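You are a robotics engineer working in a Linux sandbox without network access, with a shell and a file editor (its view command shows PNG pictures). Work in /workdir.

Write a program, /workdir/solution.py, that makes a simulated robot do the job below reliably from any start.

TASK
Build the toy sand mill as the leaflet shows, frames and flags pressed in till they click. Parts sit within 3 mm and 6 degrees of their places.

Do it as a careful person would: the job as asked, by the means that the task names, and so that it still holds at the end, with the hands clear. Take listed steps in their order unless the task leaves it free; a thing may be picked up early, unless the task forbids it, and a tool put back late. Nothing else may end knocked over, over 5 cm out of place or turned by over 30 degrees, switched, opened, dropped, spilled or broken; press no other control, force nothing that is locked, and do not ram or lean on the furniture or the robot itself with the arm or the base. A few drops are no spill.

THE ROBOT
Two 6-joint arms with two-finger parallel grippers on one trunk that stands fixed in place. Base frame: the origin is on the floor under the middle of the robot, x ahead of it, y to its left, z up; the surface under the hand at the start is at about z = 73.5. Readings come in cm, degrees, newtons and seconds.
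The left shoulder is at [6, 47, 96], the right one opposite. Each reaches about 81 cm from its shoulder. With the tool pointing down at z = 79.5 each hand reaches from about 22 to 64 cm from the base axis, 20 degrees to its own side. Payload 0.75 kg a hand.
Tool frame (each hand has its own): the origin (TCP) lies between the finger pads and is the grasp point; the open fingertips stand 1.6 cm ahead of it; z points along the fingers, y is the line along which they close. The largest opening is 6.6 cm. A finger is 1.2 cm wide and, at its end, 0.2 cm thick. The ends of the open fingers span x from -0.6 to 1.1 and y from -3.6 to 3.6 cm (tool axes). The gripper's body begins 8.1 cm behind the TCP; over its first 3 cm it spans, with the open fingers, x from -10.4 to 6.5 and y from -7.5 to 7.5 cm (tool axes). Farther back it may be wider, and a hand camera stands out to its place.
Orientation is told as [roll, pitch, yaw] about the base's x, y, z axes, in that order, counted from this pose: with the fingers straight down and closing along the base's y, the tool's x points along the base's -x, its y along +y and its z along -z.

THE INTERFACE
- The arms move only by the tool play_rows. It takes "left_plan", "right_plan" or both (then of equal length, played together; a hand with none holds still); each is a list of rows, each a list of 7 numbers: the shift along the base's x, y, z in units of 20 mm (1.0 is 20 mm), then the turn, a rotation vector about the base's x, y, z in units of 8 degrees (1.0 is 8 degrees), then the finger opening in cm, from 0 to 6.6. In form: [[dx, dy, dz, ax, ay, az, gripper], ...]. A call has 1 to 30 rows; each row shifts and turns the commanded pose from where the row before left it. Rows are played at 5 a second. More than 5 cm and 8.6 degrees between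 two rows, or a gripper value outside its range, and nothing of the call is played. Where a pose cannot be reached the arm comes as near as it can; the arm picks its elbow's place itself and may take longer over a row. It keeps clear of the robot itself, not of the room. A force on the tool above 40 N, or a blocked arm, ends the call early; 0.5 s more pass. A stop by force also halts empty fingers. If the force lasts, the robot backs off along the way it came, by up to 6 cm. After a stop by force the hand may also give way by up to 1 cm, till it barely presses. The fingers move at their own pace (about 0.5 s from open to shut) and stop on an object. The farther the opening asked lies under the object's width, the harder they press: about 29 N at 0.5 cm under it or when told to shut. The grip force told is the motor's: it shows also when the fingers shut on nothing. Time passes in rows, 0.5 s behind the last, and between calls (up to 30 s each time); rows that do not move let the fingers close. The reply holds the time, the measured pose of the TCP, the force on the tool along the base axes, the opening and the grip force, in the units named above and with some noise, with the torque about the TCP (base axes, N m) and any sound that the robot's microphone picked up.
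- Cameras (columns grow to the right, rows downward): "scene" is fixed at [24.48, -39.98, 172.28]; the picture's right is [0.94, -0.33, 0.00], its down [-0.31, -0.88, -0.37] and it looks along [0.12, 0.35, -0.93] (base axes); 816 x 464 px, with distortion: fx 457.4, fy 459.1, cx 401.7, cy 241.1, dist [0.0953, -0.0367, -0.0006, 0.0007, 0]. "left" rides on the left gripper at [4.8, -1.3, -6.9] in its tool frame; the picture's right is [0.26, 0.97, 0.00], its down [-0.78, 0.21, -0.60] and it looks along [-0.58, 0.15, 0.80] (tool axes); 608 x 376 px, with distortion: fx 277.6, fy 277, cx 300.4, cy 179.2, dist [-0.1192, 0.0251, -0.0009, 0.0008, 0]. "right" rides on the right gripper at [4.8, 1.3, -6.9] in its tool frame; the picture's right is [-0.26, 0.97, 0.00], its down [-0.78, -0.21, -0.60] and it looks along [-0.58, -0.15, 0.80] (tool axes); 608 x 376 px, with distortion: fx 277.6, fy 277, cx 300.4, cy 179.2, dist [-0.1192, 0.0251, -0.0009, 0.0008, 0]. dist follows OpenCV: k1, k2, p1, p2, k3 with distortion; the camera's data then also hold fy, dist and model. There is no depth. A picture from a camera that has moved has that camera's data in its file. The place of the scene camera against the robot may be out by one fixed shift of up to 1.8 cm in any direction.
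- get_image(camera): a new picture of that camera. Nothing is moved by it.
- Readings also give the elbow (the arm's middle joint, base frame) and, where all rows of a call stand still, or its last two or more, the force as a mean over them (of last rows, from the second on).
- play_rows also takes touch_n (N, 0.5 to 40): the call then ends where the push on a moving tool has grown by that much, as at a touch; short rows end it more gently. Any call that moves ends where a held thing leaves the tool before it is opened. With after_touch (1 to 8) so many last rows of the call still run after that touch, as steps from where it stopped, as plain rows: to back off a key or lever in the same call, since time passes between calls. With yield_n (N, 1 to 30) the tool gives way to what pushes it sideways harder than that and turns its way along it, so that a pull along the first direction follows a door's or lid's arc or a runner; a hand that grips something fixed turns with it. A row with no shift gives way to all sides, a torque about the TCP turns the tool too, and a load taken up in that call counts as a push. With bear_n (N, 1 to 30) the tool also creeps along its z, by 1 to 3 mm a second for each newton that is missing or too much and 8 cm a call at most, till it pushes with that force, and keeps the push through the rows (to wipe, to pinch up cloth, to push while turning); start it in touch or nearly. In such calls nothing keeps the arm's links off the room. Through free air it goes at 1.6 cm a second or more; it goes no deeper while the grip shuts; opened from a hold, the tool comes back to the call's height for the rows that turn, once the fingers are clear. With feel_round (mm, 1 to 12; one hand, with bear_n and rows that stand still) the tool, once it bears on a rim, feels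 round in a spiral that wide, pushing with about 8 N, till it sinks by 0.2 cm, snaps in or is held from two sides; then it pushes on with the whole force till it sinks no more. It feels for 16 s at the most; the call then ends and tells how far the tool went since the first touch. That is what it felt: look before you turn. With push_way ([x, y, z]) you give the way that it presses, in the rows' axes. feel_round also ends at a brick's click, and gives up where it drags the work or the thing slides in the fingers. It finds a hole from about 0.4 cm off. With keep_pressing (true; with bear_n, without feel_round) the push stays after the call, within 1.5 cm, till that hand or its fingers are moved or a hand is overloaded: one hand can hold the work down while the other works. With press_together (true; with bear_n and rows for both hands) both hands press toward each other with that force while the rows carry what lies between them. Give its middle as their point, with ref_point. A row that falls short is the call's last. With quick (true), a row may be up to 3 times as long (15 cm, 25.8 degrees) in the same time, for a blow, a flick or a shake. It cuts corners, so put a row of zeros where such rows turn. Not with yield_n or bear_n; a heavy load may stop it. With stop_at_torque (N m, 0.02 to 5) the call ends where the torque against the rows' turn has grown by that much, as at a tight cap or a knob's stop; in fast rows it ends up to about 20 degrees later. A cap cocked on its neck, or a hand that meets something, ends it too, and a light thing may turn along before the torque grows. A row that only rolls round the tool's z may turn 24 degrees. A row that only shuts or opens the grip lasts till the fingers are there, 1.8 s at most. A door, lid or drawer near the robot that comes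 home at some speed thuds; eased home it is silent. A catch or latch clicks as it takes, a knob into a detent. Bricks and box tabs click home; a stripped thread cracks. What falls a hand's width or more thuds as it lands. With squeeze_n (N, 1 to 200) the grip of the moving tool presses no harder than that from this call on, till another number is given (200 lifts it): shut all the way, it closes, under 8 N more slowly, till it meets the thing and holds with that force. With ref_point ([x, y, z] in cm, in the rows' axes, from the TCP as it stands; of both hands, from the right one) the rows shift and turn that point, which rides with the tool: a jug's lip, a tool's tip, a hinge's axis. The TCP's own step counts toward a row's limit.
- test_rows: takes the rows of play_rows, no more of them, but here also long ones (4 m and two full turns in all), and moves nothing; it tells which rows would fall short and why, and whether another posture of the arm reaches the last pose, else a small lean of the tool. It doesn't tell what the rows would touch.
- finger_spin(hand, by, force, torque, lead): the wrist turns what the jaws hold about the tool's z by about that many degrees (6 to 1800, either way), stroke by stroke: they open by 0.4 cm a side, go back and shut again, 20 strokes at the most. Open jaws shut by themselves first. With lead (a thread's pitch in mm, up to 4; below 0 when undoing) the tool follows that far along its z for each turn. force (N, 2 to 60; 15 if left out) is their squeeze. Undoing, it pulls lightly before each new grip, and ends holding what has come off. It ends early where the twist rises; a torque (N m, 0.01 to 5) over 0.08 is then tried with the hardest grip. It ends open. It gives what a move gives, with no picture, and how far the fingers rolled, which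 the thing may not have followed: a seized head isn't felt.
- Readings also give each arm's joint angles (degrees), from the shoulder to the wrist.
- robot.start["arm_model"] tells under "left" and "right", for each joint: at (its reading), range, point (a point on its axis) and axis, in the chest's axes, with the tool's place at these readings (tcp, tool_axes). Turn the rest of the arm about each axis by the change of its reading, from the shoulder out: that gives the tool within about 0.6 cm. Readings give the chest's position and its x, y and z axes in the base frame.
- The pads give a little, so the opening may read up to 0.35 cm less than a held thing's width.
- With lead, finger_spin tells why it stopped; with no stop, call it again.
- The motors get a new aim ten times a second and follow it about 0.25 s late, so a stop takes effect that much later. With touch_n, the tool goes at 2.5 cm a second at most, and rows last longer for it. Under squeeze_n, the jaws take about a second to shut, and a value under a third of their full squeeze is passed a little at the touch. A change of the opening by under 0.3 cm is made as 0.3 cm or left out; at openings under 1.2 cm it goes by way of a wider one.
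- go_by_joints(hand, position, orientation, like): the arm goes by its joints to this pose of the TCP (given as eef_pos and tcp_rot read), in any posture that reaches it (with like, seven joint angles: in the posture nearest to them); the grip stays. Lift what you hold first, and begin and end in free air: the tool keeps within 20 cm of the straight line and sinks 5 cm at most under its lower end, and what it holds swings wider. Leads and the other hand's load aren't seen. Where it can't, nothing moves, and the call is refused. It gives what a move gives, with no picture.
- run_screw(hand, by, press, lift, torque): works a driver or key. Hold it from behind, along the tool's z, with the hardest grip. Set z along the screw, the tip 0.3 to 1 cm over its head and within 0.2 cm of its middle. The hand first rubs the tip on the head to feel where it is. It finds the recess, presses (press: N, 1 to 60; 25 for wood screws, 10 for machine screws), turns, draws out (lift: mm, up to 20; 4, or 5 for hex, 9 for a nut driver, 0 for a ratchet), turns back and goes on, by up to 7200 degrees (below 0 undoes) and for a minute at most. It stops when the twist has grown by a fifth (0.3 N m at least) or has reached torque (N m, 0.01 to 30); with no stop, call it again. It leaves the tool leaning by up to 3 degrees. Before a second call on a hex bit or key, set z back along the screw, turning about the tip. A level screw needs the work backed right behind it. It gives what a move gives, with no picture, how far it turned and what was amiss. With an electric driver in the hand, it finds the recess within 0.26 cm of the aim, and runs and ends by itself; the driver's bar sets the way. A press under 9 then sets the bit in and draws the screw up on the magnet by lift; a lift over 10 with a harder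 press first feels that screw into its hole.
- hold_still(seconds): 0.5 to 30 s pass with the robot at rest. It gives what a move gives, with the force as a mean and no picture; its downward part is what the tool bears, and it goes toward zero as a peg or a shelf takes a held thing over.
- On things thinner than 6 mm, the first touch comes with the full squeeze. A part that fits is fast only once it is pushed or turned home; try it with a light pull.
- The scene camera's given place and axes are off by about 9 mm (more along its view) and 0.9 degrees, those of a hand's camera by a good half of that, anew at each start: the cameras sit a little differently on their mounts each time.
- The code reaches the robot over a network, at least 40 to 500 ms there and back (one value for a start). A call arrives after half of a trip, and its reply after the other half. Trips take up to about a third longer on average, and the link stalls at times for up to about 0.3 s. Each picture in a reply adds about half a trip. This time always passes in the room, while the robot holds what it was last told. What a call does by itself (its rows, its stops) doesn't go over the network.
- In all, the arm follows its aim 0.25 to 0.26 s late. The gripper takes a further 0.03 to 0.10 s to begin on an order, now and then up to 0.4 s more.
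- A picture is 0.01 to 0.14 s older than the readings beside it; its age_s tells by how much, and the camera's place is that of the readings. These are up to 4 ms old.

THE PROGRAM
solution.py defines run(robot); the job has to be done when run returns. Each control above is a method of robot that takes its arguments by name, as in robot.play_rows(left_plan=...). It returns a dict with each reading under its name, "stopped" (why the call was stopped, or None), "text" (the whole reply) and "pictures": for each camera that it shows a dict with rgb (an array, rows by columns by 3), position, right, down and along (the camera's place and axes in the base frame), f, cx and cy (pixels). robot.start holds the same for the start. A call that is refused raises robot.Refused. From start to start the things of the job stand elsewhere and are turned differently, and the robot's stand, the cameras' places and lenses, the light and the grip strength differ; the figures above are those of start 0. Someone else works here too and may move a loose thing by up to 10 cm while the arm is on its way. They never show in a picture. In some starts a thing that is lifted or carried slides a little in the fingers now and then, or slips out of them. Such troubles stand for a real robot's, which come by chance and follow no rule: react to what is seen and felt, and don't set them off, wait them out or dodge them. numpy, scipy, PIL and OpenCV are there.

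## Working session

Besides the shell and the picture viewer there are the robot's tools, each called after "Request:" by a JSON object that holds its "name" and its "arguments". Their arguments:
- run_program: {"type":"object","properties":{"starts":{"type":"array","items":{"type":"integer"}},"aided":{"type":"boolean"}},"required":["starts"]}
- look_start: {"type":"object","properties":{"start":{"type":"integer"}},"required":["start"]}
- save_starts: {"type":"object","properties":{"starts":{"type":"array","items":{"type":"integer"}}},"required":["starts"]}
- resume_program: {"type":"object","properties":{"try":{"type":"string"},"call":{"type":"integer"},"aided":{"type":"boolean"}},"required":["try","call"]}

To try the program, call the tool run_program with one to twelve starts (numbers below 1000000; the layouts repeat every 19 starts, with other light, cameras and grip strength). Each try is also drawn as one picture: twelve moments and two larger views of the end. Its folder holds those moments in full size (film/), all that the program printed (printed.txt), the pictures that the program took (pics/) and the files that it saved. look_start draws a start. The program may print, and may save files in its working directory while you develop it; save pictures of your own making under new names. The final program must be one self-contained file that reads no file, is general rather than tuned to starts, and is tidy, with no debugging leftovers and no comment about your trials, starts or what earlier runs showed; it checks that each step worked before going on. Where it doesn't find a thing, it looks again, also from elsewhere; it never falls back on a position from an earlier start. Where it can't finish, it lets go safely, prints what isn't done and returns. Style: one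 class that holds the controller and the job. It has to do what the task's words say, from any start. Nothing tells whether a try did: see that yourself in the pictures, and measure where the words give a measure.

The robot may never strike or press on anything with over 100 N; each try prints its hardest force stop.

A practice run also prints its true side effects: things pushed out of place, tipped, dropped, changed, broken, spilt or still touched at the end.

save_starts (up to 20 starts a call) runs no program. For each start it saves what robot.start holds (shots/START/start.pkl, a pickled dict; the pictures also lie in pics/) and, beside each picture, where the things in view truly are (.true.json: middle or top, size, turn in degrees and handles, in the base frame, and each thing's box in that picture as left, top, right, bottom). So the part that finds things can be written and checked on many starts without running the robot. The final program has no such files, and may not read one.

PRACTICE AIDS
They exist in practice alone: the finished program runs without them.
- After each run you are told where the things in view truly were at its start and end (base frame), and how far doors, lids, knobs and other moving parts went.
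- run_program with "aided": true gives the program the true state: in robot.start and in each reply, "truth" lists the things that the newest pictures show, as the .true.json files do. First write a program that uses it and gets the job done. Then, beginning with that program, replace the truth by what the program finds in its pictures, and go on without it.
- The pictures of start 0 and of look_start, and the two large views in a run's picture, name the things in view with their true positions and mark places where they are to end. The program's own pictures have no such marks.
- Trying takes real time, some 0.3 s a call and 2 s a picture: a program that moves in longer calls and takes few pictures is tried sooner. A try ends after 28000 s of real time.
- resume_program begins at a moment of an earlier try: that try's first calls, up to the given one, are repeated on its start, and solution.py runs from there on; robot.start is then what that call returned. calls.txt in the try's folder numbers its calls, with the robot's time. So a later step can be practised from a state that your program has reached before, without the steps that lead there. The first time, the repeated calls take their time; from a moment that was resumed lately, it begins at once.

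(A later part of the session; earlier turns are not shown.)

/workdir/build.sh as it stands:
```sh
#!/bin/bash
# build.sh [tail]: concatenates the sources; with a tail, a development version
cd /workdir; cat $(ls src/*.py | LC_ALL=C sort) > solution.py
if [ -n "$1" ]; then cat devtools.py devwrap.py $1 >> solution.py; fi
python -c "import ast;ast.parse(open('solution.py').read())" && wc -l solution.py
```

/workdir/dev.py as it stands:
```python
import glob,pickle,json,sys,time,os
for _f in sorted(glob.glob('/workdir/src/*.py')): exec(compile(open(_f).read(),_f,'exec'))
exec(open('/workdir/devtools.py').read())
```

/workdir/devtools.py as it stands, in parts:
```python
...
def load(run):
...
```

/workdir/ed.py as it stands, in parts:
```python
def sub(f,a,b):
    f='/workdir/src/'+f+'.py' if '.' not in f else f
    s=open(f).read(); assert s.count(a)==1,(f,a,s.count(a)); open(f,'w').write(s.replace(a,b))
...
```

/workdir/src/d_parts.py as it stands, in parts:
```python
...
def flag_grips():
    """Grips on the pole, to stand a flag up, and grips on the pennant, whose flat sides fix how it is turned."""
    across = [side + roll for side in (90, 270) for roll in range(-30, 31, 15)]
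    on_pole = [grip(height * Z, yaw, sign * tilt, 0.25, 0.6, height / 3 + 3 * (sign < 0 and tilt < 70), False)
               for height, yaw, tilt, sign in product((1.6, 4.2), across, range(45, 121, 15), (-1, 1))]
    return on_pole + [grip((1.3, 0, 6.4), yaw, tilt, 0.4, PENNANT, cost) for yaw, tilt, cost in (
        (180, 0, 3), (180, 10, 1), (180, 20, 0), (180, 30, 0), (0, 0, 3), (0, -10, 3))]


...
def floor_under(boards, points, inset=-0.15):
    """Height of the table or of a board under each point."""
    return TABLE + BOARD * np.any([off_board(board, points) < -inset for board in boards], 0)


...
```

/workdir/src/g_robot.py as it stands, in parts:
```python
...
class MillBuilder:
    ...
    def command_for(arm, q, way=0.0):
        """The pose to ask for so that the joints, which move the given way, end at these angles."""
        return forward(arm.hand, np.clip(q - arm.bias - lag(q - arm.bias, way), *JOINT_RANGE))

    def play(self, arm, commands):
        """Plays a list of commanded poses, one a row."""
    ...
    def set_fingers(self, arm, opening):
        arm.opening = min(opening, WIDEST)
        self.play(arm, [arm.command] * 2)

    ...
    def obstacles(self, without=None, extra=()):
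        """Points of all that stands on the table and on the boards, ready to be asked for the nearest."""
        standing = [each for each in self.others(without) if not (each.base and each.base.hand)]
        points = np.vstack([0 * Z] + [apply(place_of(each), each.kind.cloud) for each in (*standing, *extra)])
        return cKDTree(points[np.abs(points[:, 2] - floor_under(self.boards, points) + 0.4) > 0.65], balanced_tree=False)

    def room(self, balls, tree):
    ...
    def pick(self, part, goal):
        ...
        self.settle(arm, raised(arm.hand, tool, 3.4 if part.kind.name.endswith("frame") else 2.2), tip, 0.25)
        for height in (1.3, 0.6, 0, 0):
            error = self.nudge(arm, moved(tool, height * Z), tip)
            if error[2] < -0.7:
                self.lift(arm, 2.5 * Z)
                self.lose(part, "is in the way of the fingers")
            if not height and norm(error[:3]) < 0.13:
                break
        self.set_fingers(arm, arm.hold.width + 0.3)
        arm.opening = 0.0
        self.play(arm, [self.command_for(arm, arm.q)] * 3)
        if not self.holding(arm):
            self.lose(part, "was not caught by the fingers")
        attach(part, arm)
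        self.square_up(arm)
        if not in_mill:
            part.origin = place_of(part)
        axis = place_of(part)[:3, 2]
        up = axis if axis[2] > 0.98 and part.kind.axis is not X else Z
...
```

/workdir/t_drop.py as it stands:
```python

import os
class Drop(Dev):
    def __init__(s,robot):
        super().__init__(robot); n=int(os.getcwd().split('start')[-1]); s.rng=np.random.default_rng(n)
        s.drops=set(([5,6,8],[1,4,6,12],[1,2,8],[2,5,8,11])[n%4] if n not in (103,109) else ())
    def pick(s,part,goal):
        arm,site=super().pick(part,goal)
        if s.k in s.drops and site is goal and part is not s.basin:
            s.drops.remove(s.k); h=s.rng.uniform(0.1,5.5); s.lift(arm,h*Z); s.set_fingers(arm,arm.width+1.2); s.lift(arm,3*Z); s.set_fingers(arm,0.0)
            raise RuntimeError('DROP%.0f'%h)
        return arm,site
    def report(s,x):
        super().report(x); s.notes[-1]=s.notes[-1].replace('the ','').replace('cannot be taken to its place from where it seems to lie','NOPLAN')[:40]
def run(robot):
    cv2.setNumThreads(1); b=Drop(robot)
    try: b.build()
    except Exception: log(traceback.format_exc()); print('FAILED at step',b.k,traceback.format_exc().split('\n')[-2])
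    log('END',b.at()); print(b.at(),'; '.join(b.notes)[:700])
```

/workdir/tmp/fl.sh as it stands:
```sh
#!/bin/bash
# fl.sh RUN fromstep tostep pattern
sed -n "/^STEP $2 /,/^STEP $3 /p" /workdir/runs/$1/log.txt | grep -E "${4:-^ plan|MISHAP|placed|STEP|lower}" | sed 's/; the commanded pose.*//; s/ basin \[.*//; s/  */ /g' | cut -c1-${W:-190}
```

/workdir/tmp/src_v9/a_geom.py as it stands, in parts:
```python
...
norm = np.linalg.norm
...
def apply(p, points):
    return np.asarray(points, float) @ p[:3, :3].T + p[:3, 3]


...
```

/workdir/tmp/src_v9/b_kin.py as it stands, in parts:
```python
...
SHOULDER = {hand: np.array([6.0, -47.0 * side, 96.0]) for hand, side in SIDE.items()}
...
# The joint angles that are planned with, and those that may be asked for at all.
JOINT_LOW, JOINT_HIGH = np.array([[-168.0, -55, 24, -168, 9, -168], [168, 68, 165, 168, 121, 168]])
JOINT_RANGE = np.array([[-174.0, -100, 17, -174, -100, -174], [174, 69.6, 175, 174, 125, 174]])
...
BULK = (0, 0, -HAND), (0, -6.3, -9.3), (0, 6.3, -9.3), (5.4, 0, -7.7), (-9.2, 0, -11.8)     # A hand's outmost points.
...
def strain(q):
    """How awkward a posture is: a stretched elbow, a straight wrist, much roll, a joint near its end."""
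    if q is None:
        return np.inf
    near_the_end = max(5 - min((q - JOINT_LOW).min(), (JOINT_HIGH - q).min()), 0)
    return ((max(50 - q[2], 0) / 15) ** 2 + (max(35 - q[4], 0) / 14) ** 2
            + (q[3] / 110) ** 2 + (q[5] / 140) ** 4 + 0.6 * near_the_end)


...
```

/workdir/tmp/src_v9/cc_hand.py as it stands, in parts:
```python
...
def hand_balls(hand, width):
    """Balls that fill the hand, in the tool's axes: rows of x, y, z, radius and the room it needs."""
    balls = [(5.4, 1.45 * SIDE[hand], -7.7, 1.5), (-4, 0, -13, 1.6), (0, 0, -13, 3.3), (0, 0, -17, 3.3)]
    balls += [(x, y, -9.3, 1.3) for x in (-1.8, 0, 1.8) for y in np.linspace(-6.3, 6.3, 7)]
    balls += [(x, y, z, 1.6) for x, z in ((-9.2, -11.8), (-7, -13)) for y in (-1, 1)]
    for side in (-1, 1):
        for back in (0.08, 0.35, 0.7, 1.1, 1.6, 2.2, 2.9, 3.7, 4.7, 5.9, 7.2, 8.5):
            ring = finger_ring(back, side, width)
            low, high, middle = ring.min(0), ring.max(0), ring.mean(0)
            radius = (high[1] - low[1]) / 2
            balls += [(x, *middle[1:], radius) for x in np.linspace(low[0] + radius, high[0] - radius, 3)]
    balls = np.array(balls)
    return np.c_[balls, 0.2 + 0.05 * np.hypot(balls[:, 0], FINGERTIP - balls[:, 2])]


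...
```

```bash
cd /workdir && cat > tmp/t42.py <<'E'
exec(open('dev.py').read())
np.set_printoptions(precision=1,suppress=True,linewidth=200)
rows=pickle.load(open('tmp/rows.pkl','rb'))
def d(h,t): return norm((apply(t,BULK)-SHOULDER[h])[:,:2],axis=1)
S=sorted(rows,key=lambda r:d(r[2],r[3]).min()); seen=set()
for run,i,h,t,q,flag,f,m in S[:400]:
    if (run,i//20) in seen and not flag: continue
    seen.add((run,i//20)); print(run,i,h[0],flag,t[:3,3],q,d(h,t),'x',apply(t,BULK)[:,0].min().round(1))
R=load('027_start112')
for i in (613,617,625): print([l for l in R[i][2]['text'].split('\n') if not l.startswith(('stops','time','left_','right_','chest','left j','right j'))])
E
time python tmp/t42.py | cut -c1-430 | head -60;  W=170 tmp/fl.sh 027_start112 10 11 'plan|travel' | head -30; cat tmp/t21.py
```

```text
025_start64 700 r  [ 20.3 -45.1  97.2] [  8.2 -42.5 142.   -0.5  78.6   9.8] [13.7 14.5 16.3  8.8 23.1] x 14.6
025_start64 699 r  [ 20.3 -45.1  97.3] [  8.1 -42.4 141.8  -0.4  78.6   9.8] [13.8 14.5 16.4  8.9 23.2] x 14.7
025_start62 204 r  [ 20.2 -37.9  97.2] [ 35.5 -34.7 137.9  -2.5  77.2  12.2] [17.  17.  19.1 11.7 26.1] x 15.2
025_start64 225 r  [ 19.9 -35.4  97.5] [ 40.3 -33.8 136.9  -0.4  75.1   7.1] [17.5 18.2 19.6 12.5 26.9] x 15.2
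025_start69 548 r  [ 26.1 -48.4 105. ] [ -9.4 -35.4 123.8   5.5  84.  139.7] [17.5 15.9 23.2 23.6 12.7] x 16.6
027_start112 622 r  [ 30.1 -46.4  79.5] [ 38.4  17.1 158.3 -94.9  46.9   4.1] [16.9 25.5 14.4 22.  18.5] x 19.3
027_start112 621 r BODY [ 30.1 -46.5  79.5] [ 38.3  17.  158.3 -94.7  46.9   4. ] [16.9 25.6 14.4 22.  18.6] x 19.3
027_start112 642 r  [ 27.7 -48.6  82.5] [ 28.6   2.1 153.  -55.6  45.5 -72.9] [19.7 24.6 16.1 24.3 14.4] x 17.7
027_start112 641 r BODY [ 27.7 -48.6  82.5] [ 28.6   2.1 153.  -55.7  45.5 -72.9] [19.7 24.6 16.1 24.3 14.4] x 17.7
027_start112 633 r BODY [ 27.6 -48.5  82.3] [ 29.1   2.7 152.9 -55.6  45.8 -72.2] [19.7 24.6 16.1 24.2 14.4] x 17.7
024_start26 516 r  [ 25.8 -47.5  87.4] [ -0.9 -18.2 147.4  -0.6  50.   11.5] [19.5 19.5 21.8 14.5 28.7] x 20.4
027_start112 617 r BODY [ 30.3 -46.1  79.3] [ 39.4  18.6 157.9 -95.5  47.8   6. ] [17.1 25.7 14.5 22.  18.8] x 19.2
027_start112 637 r BODY [ 27.6 -48.6  82.4] [ 28.9   2.4 153.  -55.5  45.6 -72. ] [19.7 24.6 16.  24.2 14.5] x 17.7
027_start112 625 r BODY [ 27.1 -48.6  82. ] [ 29.9   4.5 152.5 -54.4  47.1 -70.9] [20.  24.4 15.7 23.9 14.5] x 17.6
027_start112 629 r BODY [ 27.4 -48.6  82.3] [ 29.1   2.9 152.8 -54.8  46.3 -71.7] [19.8 24.6 15.9 24.1 14.6] x 17.8
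025_start67 238 l  [25.8 43.6 87.4] [ 12.1 -16.5 146.   -3.2  51.4   0.8] [20.3 20.9 21.4 14.8 29.4] x 20.5
023_start10 523 r  [ 23.1 -38.5  86.9] [ 24.3 -19.5 149.9   2.7  48.   38.9] [18.5 15.3 23.5 15.2 26.3] x 17.8
024_start36 472 r  [ 26.1 -45.7  87. ] [  3.7 -16.6 147.2  -0.1  48.7 -27.9] [19.9 23.7 18.  15.5 28.5] x 21.4
023_start10 205 l  [26.5 43.4 86.4] [ 12.2 -13.2 145.5  -3.2  48.6   0.2] [21.1 21.6 22.2 15.6 30.2] x 21.3
023_start35 540 r  [ 31.  -47.8  79.1] [ 35.6  21.1 155.8 -94.4  49.8  -5.7] [18.  26.2 15.6 23.5 17.7] x 20.6
027_start62 707 r  [ 26.6 -46.3  88. ] [  3.7 -16.6 144.7  -2.4  52.6  21.6] [20.8 19.5 23.5 15.6 29.5] x 21.4
027_start112 613 r BODY [ 30.  -45.4  79.3] [ 38.5  16.4 151.3 -74.3  45.4 -24. ] [20.6 27.4 15.8 23.9 19.6] x 20.6
023_start44 675 r  [ 29.7 -48.3 103.9] [-12.5 -28.9 122.3  11.3  78.8 135.2] [20.7 19.  26.6 26.9 15.9] x 19.9
025_start63 911 r  [ 26.5 -40.9  86.1] [ 13.5 -12.  145.4   4.7  46.8  -2.5] [21.4 22.  22.5 16.  30.6] x 21.3
023_start44 743 r  [ 26.7 -40.9  86.9] [ 13.3 -13.7 144.9   4.4  48.1  -2.8] [21.3 22.1 22.5 16.  30.6] x 21.4
024_start24 531 r  [ 27.  -46.8  86.4] [  2.4 -12.8 145.1  -2.5  48.7  20.1] [21.3 20.2 23.8 16.1 30.1] x 21.9
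027_start117 252 l  [23.4 34.4 97.3] [ 34.4 -25.4 131.6   1.7  73.5   6. ] [21.3 23.1 21.5 16.1 30.5] x 18.7
027_start113 630 r  [ 27.5 -43.7  86.5] [  9.5 -12.8 144.9  -1.2  46.9   1.5] [21.4 22.5 22.5 16.2 30.8] x 22.0
027_start103 537 r  [ 30.8 -41.   78.7] [ 29.8   7.3 156.  -96.8  21.   -4.6] [18.4 27.7 16.5 24.4 20.9] x 20.8
023_start18 698 r  [ 28.1 -44.   86.7] [  8.6 -12.3 143.8  -1.2  47.4   0.7] [21.9 23.  22.9 16.7 31.3] x 22.6
024_start31 486 r  [ 36.8 -51.9  78.5] [-17.9  20.4 157.8 160.   45.6   1.2] [17.  23.9 26.7 29.3 16.7] x 21.9
024_start24 158 r  [ 26.  -37.5  88.1] [ 27.2 -13.7 141.7  -2.4  52.5  -0.2] [22.3 23.4 22.8 16.8 31.4] x 21.2
027_start113 231 l  [23.1 33.2 87.7] [ 35.3 -13.  142.1   4.9  52.1 -19.3] [22.3 21.4 24.5 16.9 31.2] x 18.7
025_start62 186 r  [ 25.9 -37.   87.2] [ 28.4 -12.  142.3  -2.4  50.4   0.4] [22.5 23.4 23.  17.  31.6] x 21.1
023_start10 509 r  [ 24.7 -41.7  78.1] [ 41.   20.2 139.3 -30.8  53.9 106. ] [26.5 17.  27.4 19.7 27.8] x 20.9
027_start62 213 r  [ 26.  -37.   87.4] [ 28.1 -12.1 142.   -2.3  50.7   0.6] [22.5 23.5 23.1 17.  31.6] x 21.2
027_start117 594 r  [ 37.6 -45.9  78.5] [  19.3   20.6  153.8 -136.    42.9  -25.4] [19.1 27.7 24.7 30.5 17.3] x 22.9
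024_start31 211 l  [23.5 32.2 87.2] [ 40.4 -13.  143.2  -0.3  47.3 -13.4] [22.  21.8 24.7 17.3 31.4] x 18.0
027_start117 606 r  [ 38.1 -47.6  78.6] [ -7.   20.1 156.5 166.2  43.8  20.6] [17.7 26.6 25.6 30.3 17.4] x 23.3
023_start18 209 l  [23.8 33.1 87. ] [ 34.2 -10.9 141.9   5.5  50.1 -21. ] [22.8 21.8 25.1 17.5 31.6] x 19.3
023_start41 513 r  [ 38.  -45.8  78.3] [  17.7   19.4  152.4 -135.8   38.   -28.9] [19.8 28.1 25.5 31.2 17.6] x 23.3
025_start69 243 l  [23.3 31.3 86.5] [ 42.4 -10.6 142.7  -0.3  45.7 -11.4] [22.6 22.6 25.1 17.8 32. ] x 17.9
023_start10 490 r  [ 22.9 -30.7  97. ] [ 41.6 -22.1 129.7   3.   70.6   5.6] [22.8 23.2 24.8 17.9 32.2] x 18.5
025_start60 652 r  [ 38.2 -45.5  78.3] [  18.8   20.3  152.1 -135.5   39.8  -27.5] [19.9 28.4 25.5 31.3 17.9] x 23.6
025_start69 558 r FORCE [ 38.  -52.   75.1] [-27.3  33.1 150.7 140.2  53.   17.8] [19.4 25.1 28.3 30.9 18. ] x 23.1
024_start30 565 r  [ 32.1 -40.4  79. ] [ 47.9  21.7 146.9 -79.4  49.5 -14.6] [22.6 29.9 18.  25.8 22.6] x 21.1
027_start113 249 l  [20.7 30.7 98.5] [ 42.3 -17.2 123.6   6.2  84.7   8.1] [25.6 25.7 23.1 18.2 32.9] x 17.9
024_start32 198 l  [27.9 42.1 86.9] [ 15.8 -13.7 144.9  -5.2  45.7 -35.5] [21.3 18.4 26.4 18.3 29.4] x 22.1
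025_start64 206 r  [ 25.7 -33.4  87.6] [ 35.  -11.2 140.5  -0.7  48.6   3.1] [23.2 24.2 24.7 18.3 32.7] x 20.9
024_start26 157 r  [ 26.1 -33.8  87.2] [ 33.6 -10.3 140.6  -0.6  47.8   1.1] [23.4 24.5 24.6 18.4 32.8] x 21.3
027_start112 56 l  [23.6 31.1 97.7] [ 41.4 -20.4 127.    0.9  73.6  11.3] [23.9 25.9 23.3 18.6 32.9] x 19.1
025_start59 519 r  [ 29.6 -52.2  86. ] [-12.8  -8.7 142.    0.9  44.   16. ] [23.2 22.7 26.2 18.7 32.5] x 24.5
024_start33 570 r  [ 30.5 -41.  101.2] [ 11.6 -20.7 120.4   2.7  78.4  97.7] [24.5 18.7 31.1 26.4 25.1] x 24.0
023_start41 524 r  [ 39.2 -46.4  76.8] [  16.9   26.3  150.3 -139.8   45.   -23. ] [20.4 29.1 26.2 32.  18.8] x 24.6
027_start109 586 r  [ 30.7 -41.6 101.5] [ 10.4 -20.5 119.7   2.6  79.1  96.6] [24.7 18.8 31.3 26.4 25.4] x 24.2
023_start44 688 r  [ 38.9 -53.4  77.1] [-25.6  26.2 151.  144.4  46.3  21.2] [20.1 26.5 28.9 32.  18.9] x 24.0
027_start117 601 r FORCE [ 39.3 -46.4  74.8] [  17.6   31.9  148.5 -140.1   47.7  -21. ] [20.7 29.3 26.3 32.1 18.9] x 24.6
025_start60 665 r  [ 39.4 -46.2  76.9] [  18.1   26.4  149.7 -137.2   44.8  -24.5] [20.7 29.4 26.3 32.1 19. ] x 24.7
025_start67 667 r  [ 34.2 -45.5  78.5] [-25.2  19.9 152.7 103.8  43.6   9.7] [19.7 19.  28.8 26.9 19.6] x 23.5
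025_start59 521 r  [ 29.1 -55.9  86.3] [-21.9  -7.9 140.4   1.7  45.   -1.4] [23.9 25.1 25.2 19.  33.4] x 23.7
 plan [584 t941 cpu202] flag [ 61.98 -22.7 74.25] right [ 61.3 -20.8 75.4] yaw125 tilt3 roll-15 w 0.6 via [ 33.48 -47.02 74.13] [-86.8 -35.9 34.7]
 travel [585 t959 cpu202] r [ 59.7 -26.8 86.5] yaw80 tilt-0 roll0 q [ 20. 53. 43. 0. 84. -59.] err 0.3 0.3
 travel [588 t963 cpu203] r [ 60.8 -21.3 80.1] yaw124 tilt3 roll-15 q [ 23. 52. 58. 6. 56. -103.] err 0.3 0.3
 travel [599 t982 cpu203] r [ 31.5 -44.8 78.4] yaw-45 tilt4 roll-14 q [ 13. 15. 134. -16. 42. 71.] err 0.0 0.4
 plan [610 t997 cpu207] flag [ 31.84 -43.96 74.15] right [ 31.5 -45. 74.8] yaw135 tilt-47 roll-0 w 0.6 via [10. 4.2 2.1] [ -0. -0. -135.]
 travel [611 t1006 cpu207] r [ 31.6 -48.7 86.4] yaw105 tilt-0 roll0 q [ -4. -5. 137. -0. 48. -109.] err 0.1 0.1
 plan [614 t1011 cpu212] flag [ 31.84 -43.86 74.06] right [ 31.4 -45. 74.7] yaw136 tilt-48 roll-15 w 0.6 via [10. -4.2 2.1] [ -0. -0. -135.]
 travel [615 t1017 cpu212] r [ 31.7 -48.6 86.3] yaw106 tilt-0 roll0 q [ -3. -5. 137. -0. 48. -110.] err 0.1 0.4
 plan [618 t1022 cpu217] flag [ 31.82 -43.77 73.91] right [ 31.4 -45. 74.8] yaw136 tilt-47 roll-15 w 0.6 via [10. -4.2 2.1] [ -0. -0. -135.]
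 travel [619 t1029 cpu217] r [ 31.7 -48.5 86.1] yaw106 tilt-0 roll0 q [ -3. -4. 137. -0. 48. -110.] err 0.2 0.3
 plan [622 t1034 cpu223] flag [ 31.83 -43.87 74.11] right [ 31.6 -45.4 75.2] yaw-44 tilt48 roll15 w 0.6 via [10. 4.2 2.1] [ -0. -0. -90.]
 travel [623 t1044 cpu223] r [ 27.8 -41.4 86.3] yaw-14 tilt-0 roll0 q [ 14. -10. 143. -0. 48. 28.] err 0.2 0.3
 plan [626 t1051 cpu228] flag [ 31.72 -43.78 74.47] right [ 31.5 -45.3 75.2] yaw-44 tilt46 roll15 w 0.6 via [10. 4.2 2.1] [ -0. -0. -90.]
 travel [627 t1061 cpu228] r [ 27.7 -41.2 86.7] yaw-14 tilt-0 roll0 q [ 15. -12. 143. -0. 48. 29.] err 0.2 0.4
 plan [630 t1068 cpu234] flag [ 31.7 -43.75 74.49] right [ 31.5 -45.3 75.2] yaw-44 tilt45 roll15 w 0.6 via [10. 4.2 2.1] [ -0. -0. -90.]
 travel [631 t1078 cpu234] r [ 27.7 -41.2 86.7] yaw-14 tilt-0 roll0 q [ 15. -11. 142. 0. 48. 29.] err 0.2 0.3
 plan [634 t1085 cpu239] flag [ 31.7 -43.75 74.56] right [ 31.5 -45.3 75.2] yaw-45 tilt45 roll15 w 0.6 via [10. 4.2 2.1] [ -0. -0. -90.]
 travel [635 t1096 cpu239] r [ 27.7 -41.2 86.8] yaw-15 tilt-0 roll0 q [ 15. -11. 142. 0. 49. 29.] err 0.2 0.2
 plan [638 t1103 cpu245] flag [ 31.67 -43.75 74.59] right [ 31.5 -45.3 75.3] yaw-44 tilt45 roll15 w 0.6 via [10. 4.2 2.1] [ -0. -0. -90.]
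 travel [639 t1114 cpu245] r [ 27.7 -41.2 86.8] yaw-14 tilt-0 roll0 q [ 15. -11. 142. 0. 49. 29.] err 0.2 0.4
import sys; sys.path.insert(0,'/workdir/tmp')
from vf import *
def dry(s,part,goal):
    for n in range(5):
        attach(part,None); t0=time.time()
        try: arm,hold,tool,site=s.plan(part,goal)
        except RuntimeError as e: print('   ',e); break
        dt=time.time()-t0
        key=(arm.hand,id(hold)); e=s.site_holds(part,site)[key]; a=s.holds(part,s.grounded(part),dict.fromkeys(SIDE, [2.5 * Z]),SLACK).get(key)
        print('   ',arm.hand[0],ts(tool),'c%.1f'%(a.cost if a else -1),'->',ts(e.tool),'c%.1f'%e.cost,inverse(arm.hand,e.tool).round() if site is goal else 'VIA','%.0fs'%dt,'h%.1f'%(hold.tool@pose(1.35*Z))[2,3],flush=True)
        part.base,part.pose=site.base,site.pose
        if site is goal: part.seat=goal.pose; break
if __name__=='__main__':
  for a in sys.argv[1:]:
    r=Run(a); s=r.state('step9'); s.bad_poses=[]
    if s.basin.pose[0,0]<0: s.basin.pose=s.basin.pose@s.basin.kind.twins[1]
    for part,x in zip([t for t in s.things if t.kind.name=='flag'],(SPAN,-SPAN)):
        part.pose=squared(part.pose,Z) if part.pose[2,2]<.7 else part.pose
        goal=s.site(pose((x,0,17.8)),s.basin,[t for t in s.things if t.kind.name=='white deck'])
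        print(a,middle_of(part)-s.middle(),part.pose[:3,2].round(2),part.pose[:3,0].round(2))
        dry(s,part,goal)Exception ignored on flushing sys.stdout:
BrokenPipeError: [Errno 32] Broken pipe

real	0m2.748s
user	0m2.794s
sys	0m0.136s
```

```bash
cd /workdir && cat > tmp/e40.py <<'E'
from ed import *
sub('b_kin','''    """How awkward a posture is: a stretched elbow, a straight wrist, much roll, a joint near its end."""''','''    """How awkward a posture is: a stretched or folded elbow, a straight wrist, much roll, a joint near its end."""''')
sub('b_kin','''    return ((max(50 - q[2], 0) / 15) ** 2 + (max(35 - q[4], 0) / 14) ** 2
''','''    return ((max(50 - q[2], 0) / 15) ** 2 + (max(q[2] - 136, 0) / 6) ** 2 + (max(35 - q[4], 0) / 14) ** 2
''')
sub('b_kin','[168, 68, 165, 168, 121, 168]','[168, 68, 153, 168, 121, 168]')
sub('d_parts','''product((1.6, 4.2), across, range(45, 121, 15), (-1, 1))''','''product((1.6, 4.2), across, (49, 60, 75, 90, 105, 120), (-1, 1))''')
sub('g_robot','''        self.set_fingers(arm, arm.hold.width + 0.3)
        arm.opening = 0.0
''','''        if error[2] < -0.15:
            self.play(arm, [self.command_for(arm, arm.q)])
        self.set_fingers(arm, arm.hold.width + 0.3)
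        arm.opening = 0.0
''')
sub('g_robot','''        return cKDTree(points[np.abs(points[:, 2] - floor_under(self.boards, points) + 0.4) > 0.65], balanced_tree=False)
''','''        heights = points[:, 2] - floor_under(self.boards, points)
        return cKDTree(points[np.abs(heights + 0.4) > 0.65], balanced_tree=False)
''')
E
cat ed.py; PYTHONPATH=. python tmp/e40.py; awk 'length>120{print FILENAME": "FNR}' src/*.py
sed -i "s/'c%.1f'%(a.cost if a else -1),/'c%.1f'%(a.cost if a else -1),'e%.0f'%inverse(arm.hand,tool)[2],/" tmp/t21.py
(time python tmp/t21.py 025_start{59,60,62,63,64,65,66,67,68,69} > tmp/o1.txt 2>&1) 2>&1 | grep real & python tmp/t21.py 025_start{70,73} 024_start{57,58,80,33} 027_start{112,113} 023_start34 > tmp/o2.txt 2>&1; wait; cat tmp/o1.txt tmp/o2.txt | sed 's/  */ /g' | cut -c1-170
```

```text
def sub(f,a,b):
    f='/workdir/src/'+f+'.py' if '.' not in f else f
    s=open(f).read(); assert s.count(a)==1,(f,a,s.count(a)); open(f,'w').write(s.replace(a,b))
def redef(f,name,new):
    "replace a whole def (function or method) by new text"
    import re
    f='/workdir/src/'+f+'.py' if '.' not in f else f
    L=open(f).read().split('\n'); I=[i for i,l in enumerate(L) if re.match(r'( {4})?def '+name+r'\(',l)]; assert len(I)==1,(name,I)
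    i=I[0]; ind=len(L[i])-len(L[i].lstrip()); j=i+1
    while j<len(L) and (not L[j].strip() or len(L[j])-len(L[j].lstrip())>ind): j+=1
    if new:
        while not L[j-1].strip(): j-=1
    open(f,'w').write('\n'.join(L[:i]+(new.strip('\n').split('\n') if new else [])+L[j:]))
real	1m6.411s
025_start59 [ 7.3 -27.77 1.56] [-0.12 0.99 -0.08] [-0.99 -0.12 -0. ]
 r [ 49.2 -34.6 76. ] yaw99 tilt-20 roll-30 c16.2 e115 -> [ 33.8 -56.3 75. ] yaw1 tilt-17 roll-30 c12.0 VIA 29s h4.5
 r [ 31.6 -57. 74.9] yaw0 tilt-43 roll-0 c1.8 e106 -> [ 51.8 -30.7 78.3] yaw95 tilt49 roll0 c2.9 VIA 4s h1.8
 r [ 50.3 -30. 83.2] yaw5 tilt20 roll0 c0.3 e105 -> [38.6 -9.6 98.9] yaw131 tilt20 roll0 c1.5 [ 41. 28. 66. 20. 86. -92.] 0s h6.4
025_start59 [ 13.49 -14.63 1.1 ] [ 0.59 -0.81 -0.02] [ 0.81 0.59 -0. ]
 r [ 54.1 -23.2 75.5] yaw-54 tilt-42 roll-0 c5.2 e47 -> [ 51.8 -30.7 78.3] yaw95 tilt49 roll0 c2.9 VIA 4s h1.8
 r [ 50.3 -30. 83.2] yaw5 tilt20 roll0 c0.3 e105 -> [33.1 -3.3 98.9] yaw131 tilt20 roll0 c1.5 [ 51. 29. 64. 20. 84. -82.] 0s h6.4
025_start60 [ 9.3 -33.05 1.09] [ 0.95 0.3 -0.04] [-0.3 0.95 0. ]
 r [ 52.7 -31.3 76.2] yaw18 tilt-17 roll-0 c1.9 e60 -> [ 41. -45.1 75.3] yaw135 tilt-17 roll-0 c2.9 VIA 8s h1.9
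 r [ 40.6 -44.7 74.9] yaw135 tilt-43 roll-0 c2.5 e135 -> [ 54. -19.1 78.3] yaw90 tilt49 roll0 c2.7 VIA 4s h1.8
 r [ 52.6 -18.3 83.2] yaw0 tilt20 roll0 c0.3 e82 -> [39.3 -3. 99. ] yaw133 tilt20 roll0 c2.0 [ 46. 42. 41. 20. 96. -85.] 0s h6.4
025_start60 [ 10.67 -16.56 1.27] [-0.04 1. -0.05] [-1. -0.04 0. ]
 r [ 55.7 -13.2 76.1] yaw-88 tilt-12 roll-0 c2.8 e45 -> [ 40. -44.1 75.2] yaw-45 tilt-13 roll0 c2.3 VIA 7s h3.9
 r [ 40.6 -44.7 74.9] yaw135 tilt-43 roll-0 c2.5 e135 -> [ 54. -19.1 78.3] yaw90 tilt49 roll0 c2.7 VIA 3s h1.8
 r [ 52.4 -18.3 83.2] yaw0 tilt30 roll0 c0.8 e91 -> [33.7 3. 99. ] yaw133 tilt30 roll0 c2.3 [ 51. 44. 41. 30. 90. -80.] 0s h6.4
Traceback (most recent call last):
 File "/workdir/tmp/t21.py", line 15, in <module>
 r=Run(a); s=r.state('step9'); s.bad_poses=[]
 ~~~~~~~^^^^^^^^^
 File "/workdir/tmp/vf.py", line 19, in state
 b=MillBuilder.__new__(MillBuilder); vars(b).update(KU(open(f'{s.d}/state_{tag}.pkl','rb')).load()); return b
 ~~~~^^^^^^^^^^^^^^^^^^^^^^^^^^^^^^^
FileNotFoundError: [Errno 2] No such file or directory: '/workdir/runs/025_start62/state_step9.pkl'
Traceback (most recent call last):
 File "/workdir/tmp/t21.py", line 15, in <module>
 r=Run(a); s=r.state('step9'); s.bad_poses=[]
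 ~~~~~~~^^^^^^^^^
 File "/workdir/tmp/vf.py", line 19, in state
 b=MillBuilder.__new__(MillBuilder); vars(b).update(KU(open(f'{s.d}/state_{tag}.pkl','rb')).load()); return b
 ~~~~^^^^^^^^^^^^^^^^^^^^^^^^^^^^^^^
FileNotFoundError: [Errno 2] No such file or directory: '/workdir/runs/025_start70/state_step9.pkl'
```

```bash
cd /workdir && for f in runs/02[3-7]*/state_step9.pkl; do d=$(basename $(dirname $f)); n=${d#*start}; echo "$((n%19)) $d"; done | sort -n -s -k1,1 | awk '{a[$1]=$2} END{for(k=0;k<19;k++) printf "%s ",a[k]}' | tee tmp/lay.txt; echo; set -- $(cat tmp/lay.txt); python tmp/t21.py $1 $2 ${@:5:7} > tmp/o1.txt 2>&1 & python tmp/t21.py ${@:12} > tmp/o2.txt 2>&1; wait; cat tmp/o1.txt tmp/o2.txt | sed 's/  */ /g' | grep -v 'h6.4' | cut -c1-150
```

```text
027_start114 024_start58 027_start116 027_start117 027_start118 027_start62 025_start63 025_start64 027_start103 024_start28 025_start67 024_start30 025_start69 024_start32 027_start109 023_start34 025_start73 027_start112 027_start113 
027_start114 [ -1.31 -37.47 0.85] [-0.54 0.83 0.12] [0.84 0.55 0. ]
 r [ 42.7 -45.8 75.4] yaw123 tilt-23 roll-0 c2.3 e124 -> [ 53.5 -27.4 78.1] yaw-45 tilt60 roll0 c7.2 VIA 5s h1.9
027_start114 [ 14.43 -29.01 1.1 ] [ 0.1 -0.99 -0.08] [ 0.99 0.1 -0. ]
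 r [ 58. -37.5 76. ] yaw96 tilt35 roll0 c6.0 e68 -> [ 54.2 -29.5 80.2] yaw-90 tilt-60 roll0 c8.3 VIA 5s h3.9
024_start58 [ -1.54 -43.19 0.59] [ 0.66 -0.75 -0.06] [-0.75 -0.66 0. ]
 r [ 48.5 -49. 75.3] yaw131 tilt44 roll0 c5.1 e67 -> [ 59.5 -27.9 77.9] yaw132 tilt-49 roll0 c3.8 VIA 4s h1.4
024_start58 [ 16.51 -24.6 0.64] [-0.18 0.98 0.01] [0.98 0.18 0. ]
 r [ 65.4 -32.8 75.1] yaw100 tilt-30 roll-15 c6.7 e44 -> [ 59.3 -36.3 78.1] yaw-63 tilt60 roll0 c6.9 VIA 4s h1.9
027_start118 [ 10.84 -31.62 5.28] [0. 0. 1.] [-0.01 -1. 0. ]
027_start118 [ 18.5 -27.56 0.4 ] [-0.16 -0.99 0.05] [-0.99 0.16 0. ]
 r [ 65.1 -34. 75.4] yaw81 tilt38 roll0 c4.7 e49 -> [ 55.5 -28.6 77.9] yaw134 tilt-49 roll0 c3.8 VIA 4s h1.4
027_start62 [ 15.43 -32.72 1.09] [ 0.12 -0.99 -0.07] [ 0.99 0.12 -0. ]
 r [ 51.7 -44.8 76.4] yaw-83 tilt-4 roll-0 c4.1 e93 -> [ 44.4 -23.7 75.4] yaw-45 tilt-2 roll-0 c1.8 VIA 10s h1.9
 r [ 44.9 -24.3 74.9] yaw-45 tilt-43 roll-0 c1.9 e78 -> [ 49.3 -36.7 78.3] yaw135 tilt49 roll0 c3.1 VIA 5s h1.8
027_start62 [ 12.64 -37.82 1.15] [-0.06 1. 0. ] [1. 0.06 0. ]
 r [ 49.1 -51.8 75.5] yaw93 tilt-41 roll-0 c2.6 e99 -> [ 48.7 -35.3 78.3] yaw-90 tilt49 roll0 c3.0 VIA 5s h1.8
025_start63 [ 4.02 -30.13 1.22] [-0.95 0.31 -0.1 ] [-0.31 -0.95 0. ]
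 r [ 44.3 -31.7 76.4] yaw-18 tilt47 roll-0 c9.3 e127 -> [ 50. -24.3 77.9] yaw-45 tilt-49 roll0 c3.6 VIA 4s h1.4
025_start63 [ 22.72 -28.57 0.23] [ 1. 0.05 -0.05] [ 0.05 -1. -0. ]
 r [ 60.4 -29.8 75.4] yaw3 tilt-3 roll0 c1.9 e45 -> [ 40.6 -32. 76.3] yaw0 tilt-2 roll-0 c1.8 VIA 12s h1.9
 r [ 41.4 -32. 75.8] yaw0 tilt-43 roll-0 c1.8 e74 -> [ 49.2 -31. 78.3] yaw-90 tilt49 roll0 c3.0 VIA 5s h1.8
025_start64 [ 3.44 -31.3 1.38] [ 0.05 -1. -0.06] [1. 0.05 0. ]
 r [ 41.2 -43. 75.8] yaw-87 tilt-44 roll-0 c2.0 e114 -> [ 49.2 -34.2 78.3] yaw135 tilt49 roll0 c3.1 VIA 5s h1.8
025_start64 [ 16.45 -26.93 0.65] [-0.07 0.99 -0.11] [ 1. 0.07 -0. ]
 r [ 54.3 -39.7 75.1] yaw94 tilt-48 roll-0 c2.1 e70 -> [ 48.6 -32.8 78.3] yaw-90 tilt49 roll0 c3.0 VIA 5s h1.8
027_start103 [ -8.23 -40.46 0.29] [-0.98 0.19 -0.08] [-0.19 -0.98 0. ]
 r [ 42.5 -41.5 75.5] yaw-11 tilt-11 roll-0 c1.8 e108 -> [ 42.8 -44.7 75.3] yaw45 tilt-13 roll0 c1.8 VIA 10s h1.3
 r [ 41.6 -45.9 74.9] yaw-135 tilt-43 roll-0 c2.6 e136 -> [ 58.4 -24.3 78.3] yaw90 tilt49 roll0 c2.6 VIA 4s h1.8
027_start103 [ 12.81 -17.3 1.3 ] [ 0.95 -0.29 -0.09] [0.29 0.96 0. ]
 r [ 59.3 -19.3 76.3] yaw-17 tilt10 roll-0 c3.0 e47 -> [ 40. -46.5 75.5] yaw-45 tilt13 roll-0 c2.8 VIA 10s h1.9
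 r [ 40.8 -47.3 74.9] yaw-45 tilt-43 roll-0 c1.8 e92 -> [ 58.4 -24.3 78.3] yaw90 tilt49 roll0 c2.6 VIA 4s h1.8
024_start28 [ 13.93 -25.13 1.41] [-0.37 -0.89 0.26] [-0.93 0.38 0. ]
 r [ 58.7 -31.4 75.6] yaw-108 tilt-25 roll14 c3.8 e90 -> [ 53.6 -27.1 78.3] yaw-75 tilt49 roll0 c2.7 VIA 4s h1.8
024_start28 [ -6.98 -40.83 1.51] [-0.36 -0.89 0.29] [-0.93 0.38 -0. ]
 r [ 37.9 -47.1 75.7] yaw-112 tilt-24 roll-0 c1.7 e132 -> [ 53.3 -27.3 78.3] yaw-45 tilt49 roll0 c2.8 VIA 5s h1.8
025_start67 [ 15.35 -32.11 1.07] [-0.9 -0.43 0.12] [-0.43 0.9 0. ]
 r [ 55.6 -29.7 75.6] yaw27 tilt34 roll-15 c10.6 e105 -> [ 49. -26.1 77.9] yaw105 tilt-49 roll0 c3.6 VIA 4s h1.4
025_start67 [ -4.29 -29.87 1.3 ] [ 0.59 -0.81 -0.07] [ 0.81 0.59 -0. ]
 r [ 32.6 -26.3 76.4] yaw-54 tilt26 roll-0 c4.5 e120 -> [ 45.1 -28.8 76.3] yaw135 tilt28 roll-0 c2.9 VIA 18s h1.9
 r [ 44.1 -27.7 75.8] yaw135 tilt-43 roll-0 c2.1 e106 -> [ 49.4 -19.7 78.3] yaw90 tilt49 roll0 c2.9 VIA 4s h1.8
024_start30 [ 2.95 -33.86 1.21] [ 0.08 -0.99 -0.07] [1. 0.08 0. ]
 r [ 46. -30.2 75.7] yaw-84 tilt-45 roll-15 c6.3 e93 -> [ 54. -18.9 78.3] yaw75 tilt49 roll0 c2.9 VIA 4s h1.8
024_start30 [ 14.18 -28.74 1.33] [-0.1 -1. 0. ] [ 1. -0.1 -0. ]
 r [ 57.5 -24.4 76.2] yaw84 tilt41 roll15 c9.7 e60 -> [ 53.9 -19.3 77.9] yaw-105 tilt-49 roll0 c3.9 VIA 4s h1.4
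025_start69 [ 5.79 -36.52 0.95] [ 0.2 0.98 -0.05] [ 0.98 -0.2 -0. ]
 r [ 43.1 -38.9 76.2] yaw-102 tilt44 roll0 c5.5 e93 -> [ 49.1 -30.1 77.9] yaw90 tilt-49 roll0 c3.6 VIA 4s h1.4
025_start69 [ 17.07 -37.12 0.42] [-0.1 -0.99 0.03] [-1. 0.1 0. ]
 r [ 56.6 -37.4 75.5] yaw-96 tilt1 roll-0 c2.1 e74 -> [ 37. -52.4 75.4] yaw90 tilt-2 roll-0 c2.2 VIA 9s h1.9
 r [ 37. -51.7 75.1] yaw90 tilt-32 roll-0 c2.3 e128 -> [ 48.4 -30.6 78.1] yaw-45 tilt60 roll0 c7.5 VIA 4s h1.9
024_start32 [ -1.17 -30.98 1.42] [ 0.64 0.76 -0.08] [ 0.77 -0.64 0. ]
 r [ 41.4 -27.8 76.1] yaw50 tilt-35 roll-0 c2.1 e76 -> [ 53.3 -25.8 78.1] yaw-44 tilt60 roll0 c7.1 VIA 4s h1.9
024_start32 [ 15.01 -17. 1.5 ] [-0.93 -0.29 0.23] [-0.3 0.95 -0. ]
 r [ 59.8 -14.5 75.5] yaw-163 tilt-28 roll-0 c3.0 e65 -> [ 53.3 -17.5 78.3] yaw-44 tilt49 roll0 c2.6 VIA 4s h1.8
027_start109 [ -1.52 -30.45 1.31] [-0.99 -0.07 -0.12] [ 0.07 -1. 0. ]
 r [ 41.6 -32.3 76.1] yaw-176 tilt-48 roll-0 c6.6 e141 -> [ 50.9 -24. 78.3] yaw101 tilt49 roll0 c2.8 VIA 5s h1.8
027_start109 [ 21.57 -18.95 0.73] [ 1. 0.04 -0.05] [ 0.04 -1. -0. ]
 r [ 62.2 -20.9 75.4] yaw2 tilt27 roll0 c2.1 e66 -> [ 47.1 -31.9 76.3] yaw-90 tilt28 roll-0 c3.0 VIA 12s h1.9
 r [ 47.1 -33.4 75.8] yaw-90 tilt-43 roll-0 c2.1 e105 -> [ 52.3 -30.6 78.3] yaw-79 tilt49 roll0 c2.8 VIA 5s h1.8
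023_start34 [ 1.37 -33.19 1.33] [-0.93 0.37 -0.07] [-0.37 -0.93 0. ]
 r [ 47.3 -34.6 76.3] yaw-22 tilt45 roll-0 c5.7 e123 -> [ 54.8 -24.5 77.9] yaw-90 tilt-49 roll0 c3.8 VIA 4s h1.4
023_start34 [ 18.84 -23. 0.43] [ 0.54 -0.84 -0.08] [ 0.84 0.54 -0. ]
 r [ 62. -25.2 75.1] yaw-60 tilt-36 roll30 c10.3 e57 -> [ 54.5 -24.2 78.1] yaw75 tilt60 roll0 c7.4 VIA 4s h1.9
025_start73 [ 2.4 -30.29 1.42] [-0.89 0.46 -0.06] [-0.46 -0.89 0. ]
 r [ 48.1 -30.9 76.2] yaw153 tilt-18 roll0 c2.3 e106 -> [ 40.9 -50.4 75.3] yaw45 tilt-17 roll-0 c1.9 VIA 10s h1.9
 r [ 41.2 -50.1 74.9] yaw45 tilt-43 roll-0 c2.1 e93 -> [ 55.3 -23.3 78.3] yaw92 tilt49 roll0 c2.7 VIA 4s h1.8
025_start73 [ 18.22 -37.74 0.48] [-0.08 -1. 0. ] [-1. 0.08 0. ]
 r [ 63.7 -37.4 75.5] yaw-95 tilt0 roll-0 c3.8 e41 -> [ 39.3 -49.3 75.4] yaw45 tilt-2 roll-0 c1.8 VIA 9s h1.9
 r [ 41.7 -46.9 74.8] yaw45 tilt-43 roll-0 c3.4 e90 -> [ 54.7 -22. 80.9] yaw-43 tilt49 roll0 c4.3 VIA 4s h4.4
027_start112 [ 10.71 -38.43 1.25] [0.85 0.52 0.09] [ 0.53 -0.85 0. ]
 r [ 53.7 -35. 75.4] yaw30 tilt-24 roll-15 c5.6 e55 -> [ 53.7 -26.1 78.1] yaw-60 tilt60 roll0 c6.9 VIA 4s h1.9
027_start112 [ 17.63 -25.53 0.75] [ 0.58 -0.81 -0.04] [-0.82 -0.58 -0. ]
 r [ 61.7 -21.2 75.3] yaw-55 tilt-3 roll15 c3.0 e54 -> [ 40.4 -19.4 76.3] yaw134 tilt-2 roll15 c3.1 VIA 16s h1.9
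 r [ 39.6 -19.1 75.8] yaw135 tilt-43 roll-0 c2.0 e96 -> [ 53.7 -18. 78.3] yaw-45 tilt49 roll0 c2.6 VIA 4s h1.8
027_start113 [ 6.99 -31.56 1.46] [ 0.16 0.99 -0.07] [-0.99 0.16 0. ]
 r [ 46.5 -33.4 75.8] yaw82 tilt-45 roll-15 c6.0 e85 -> [ 50. -24. 78.3] yaw120 tilt49 roll0 c2.8 VIA 5s h1.8
027_start113 [ 17.49 -35.78 0.72] [ 0.22 -0.97 -0.04] [-0.97 -0.22 0. ]
 r [ 56.8 -34.8 75.4] yaw103 tilt2 roll0 c2.0 e72 -> [ 44. -30. 76.3] yaw90 tilt2 roll0 c1.8 VIA 13s h1.3
 r [ 44. -31.4 75.8] yaw-90 tilt-43 roll-0 c2.1 e113 -> [ 49.6 -30.8 78.3] yaw-90 tilt49 roll0 c3.0 VIA 5s h1.8
```

```bash
cd /workdir && cat > tmp/e41.py <<'E'
from ed import *
sub('cc_hand','''    balls += [(x, y, z, 1.6) for x, z in ((-9.2, -11.8), (-7, -13)) for y in (-1, 1)]
''','''    balls += [(x, y, z, radius) for x, z, radius in ((-9.2, -11.4, 1.9), (-7, -13, 1.6)) for y in (-1, 1)]
''')
E
PYTHONPATH=. python tmp/e41.py; ./build.sh t_drop.py
```

```text
2136 solution.py
```

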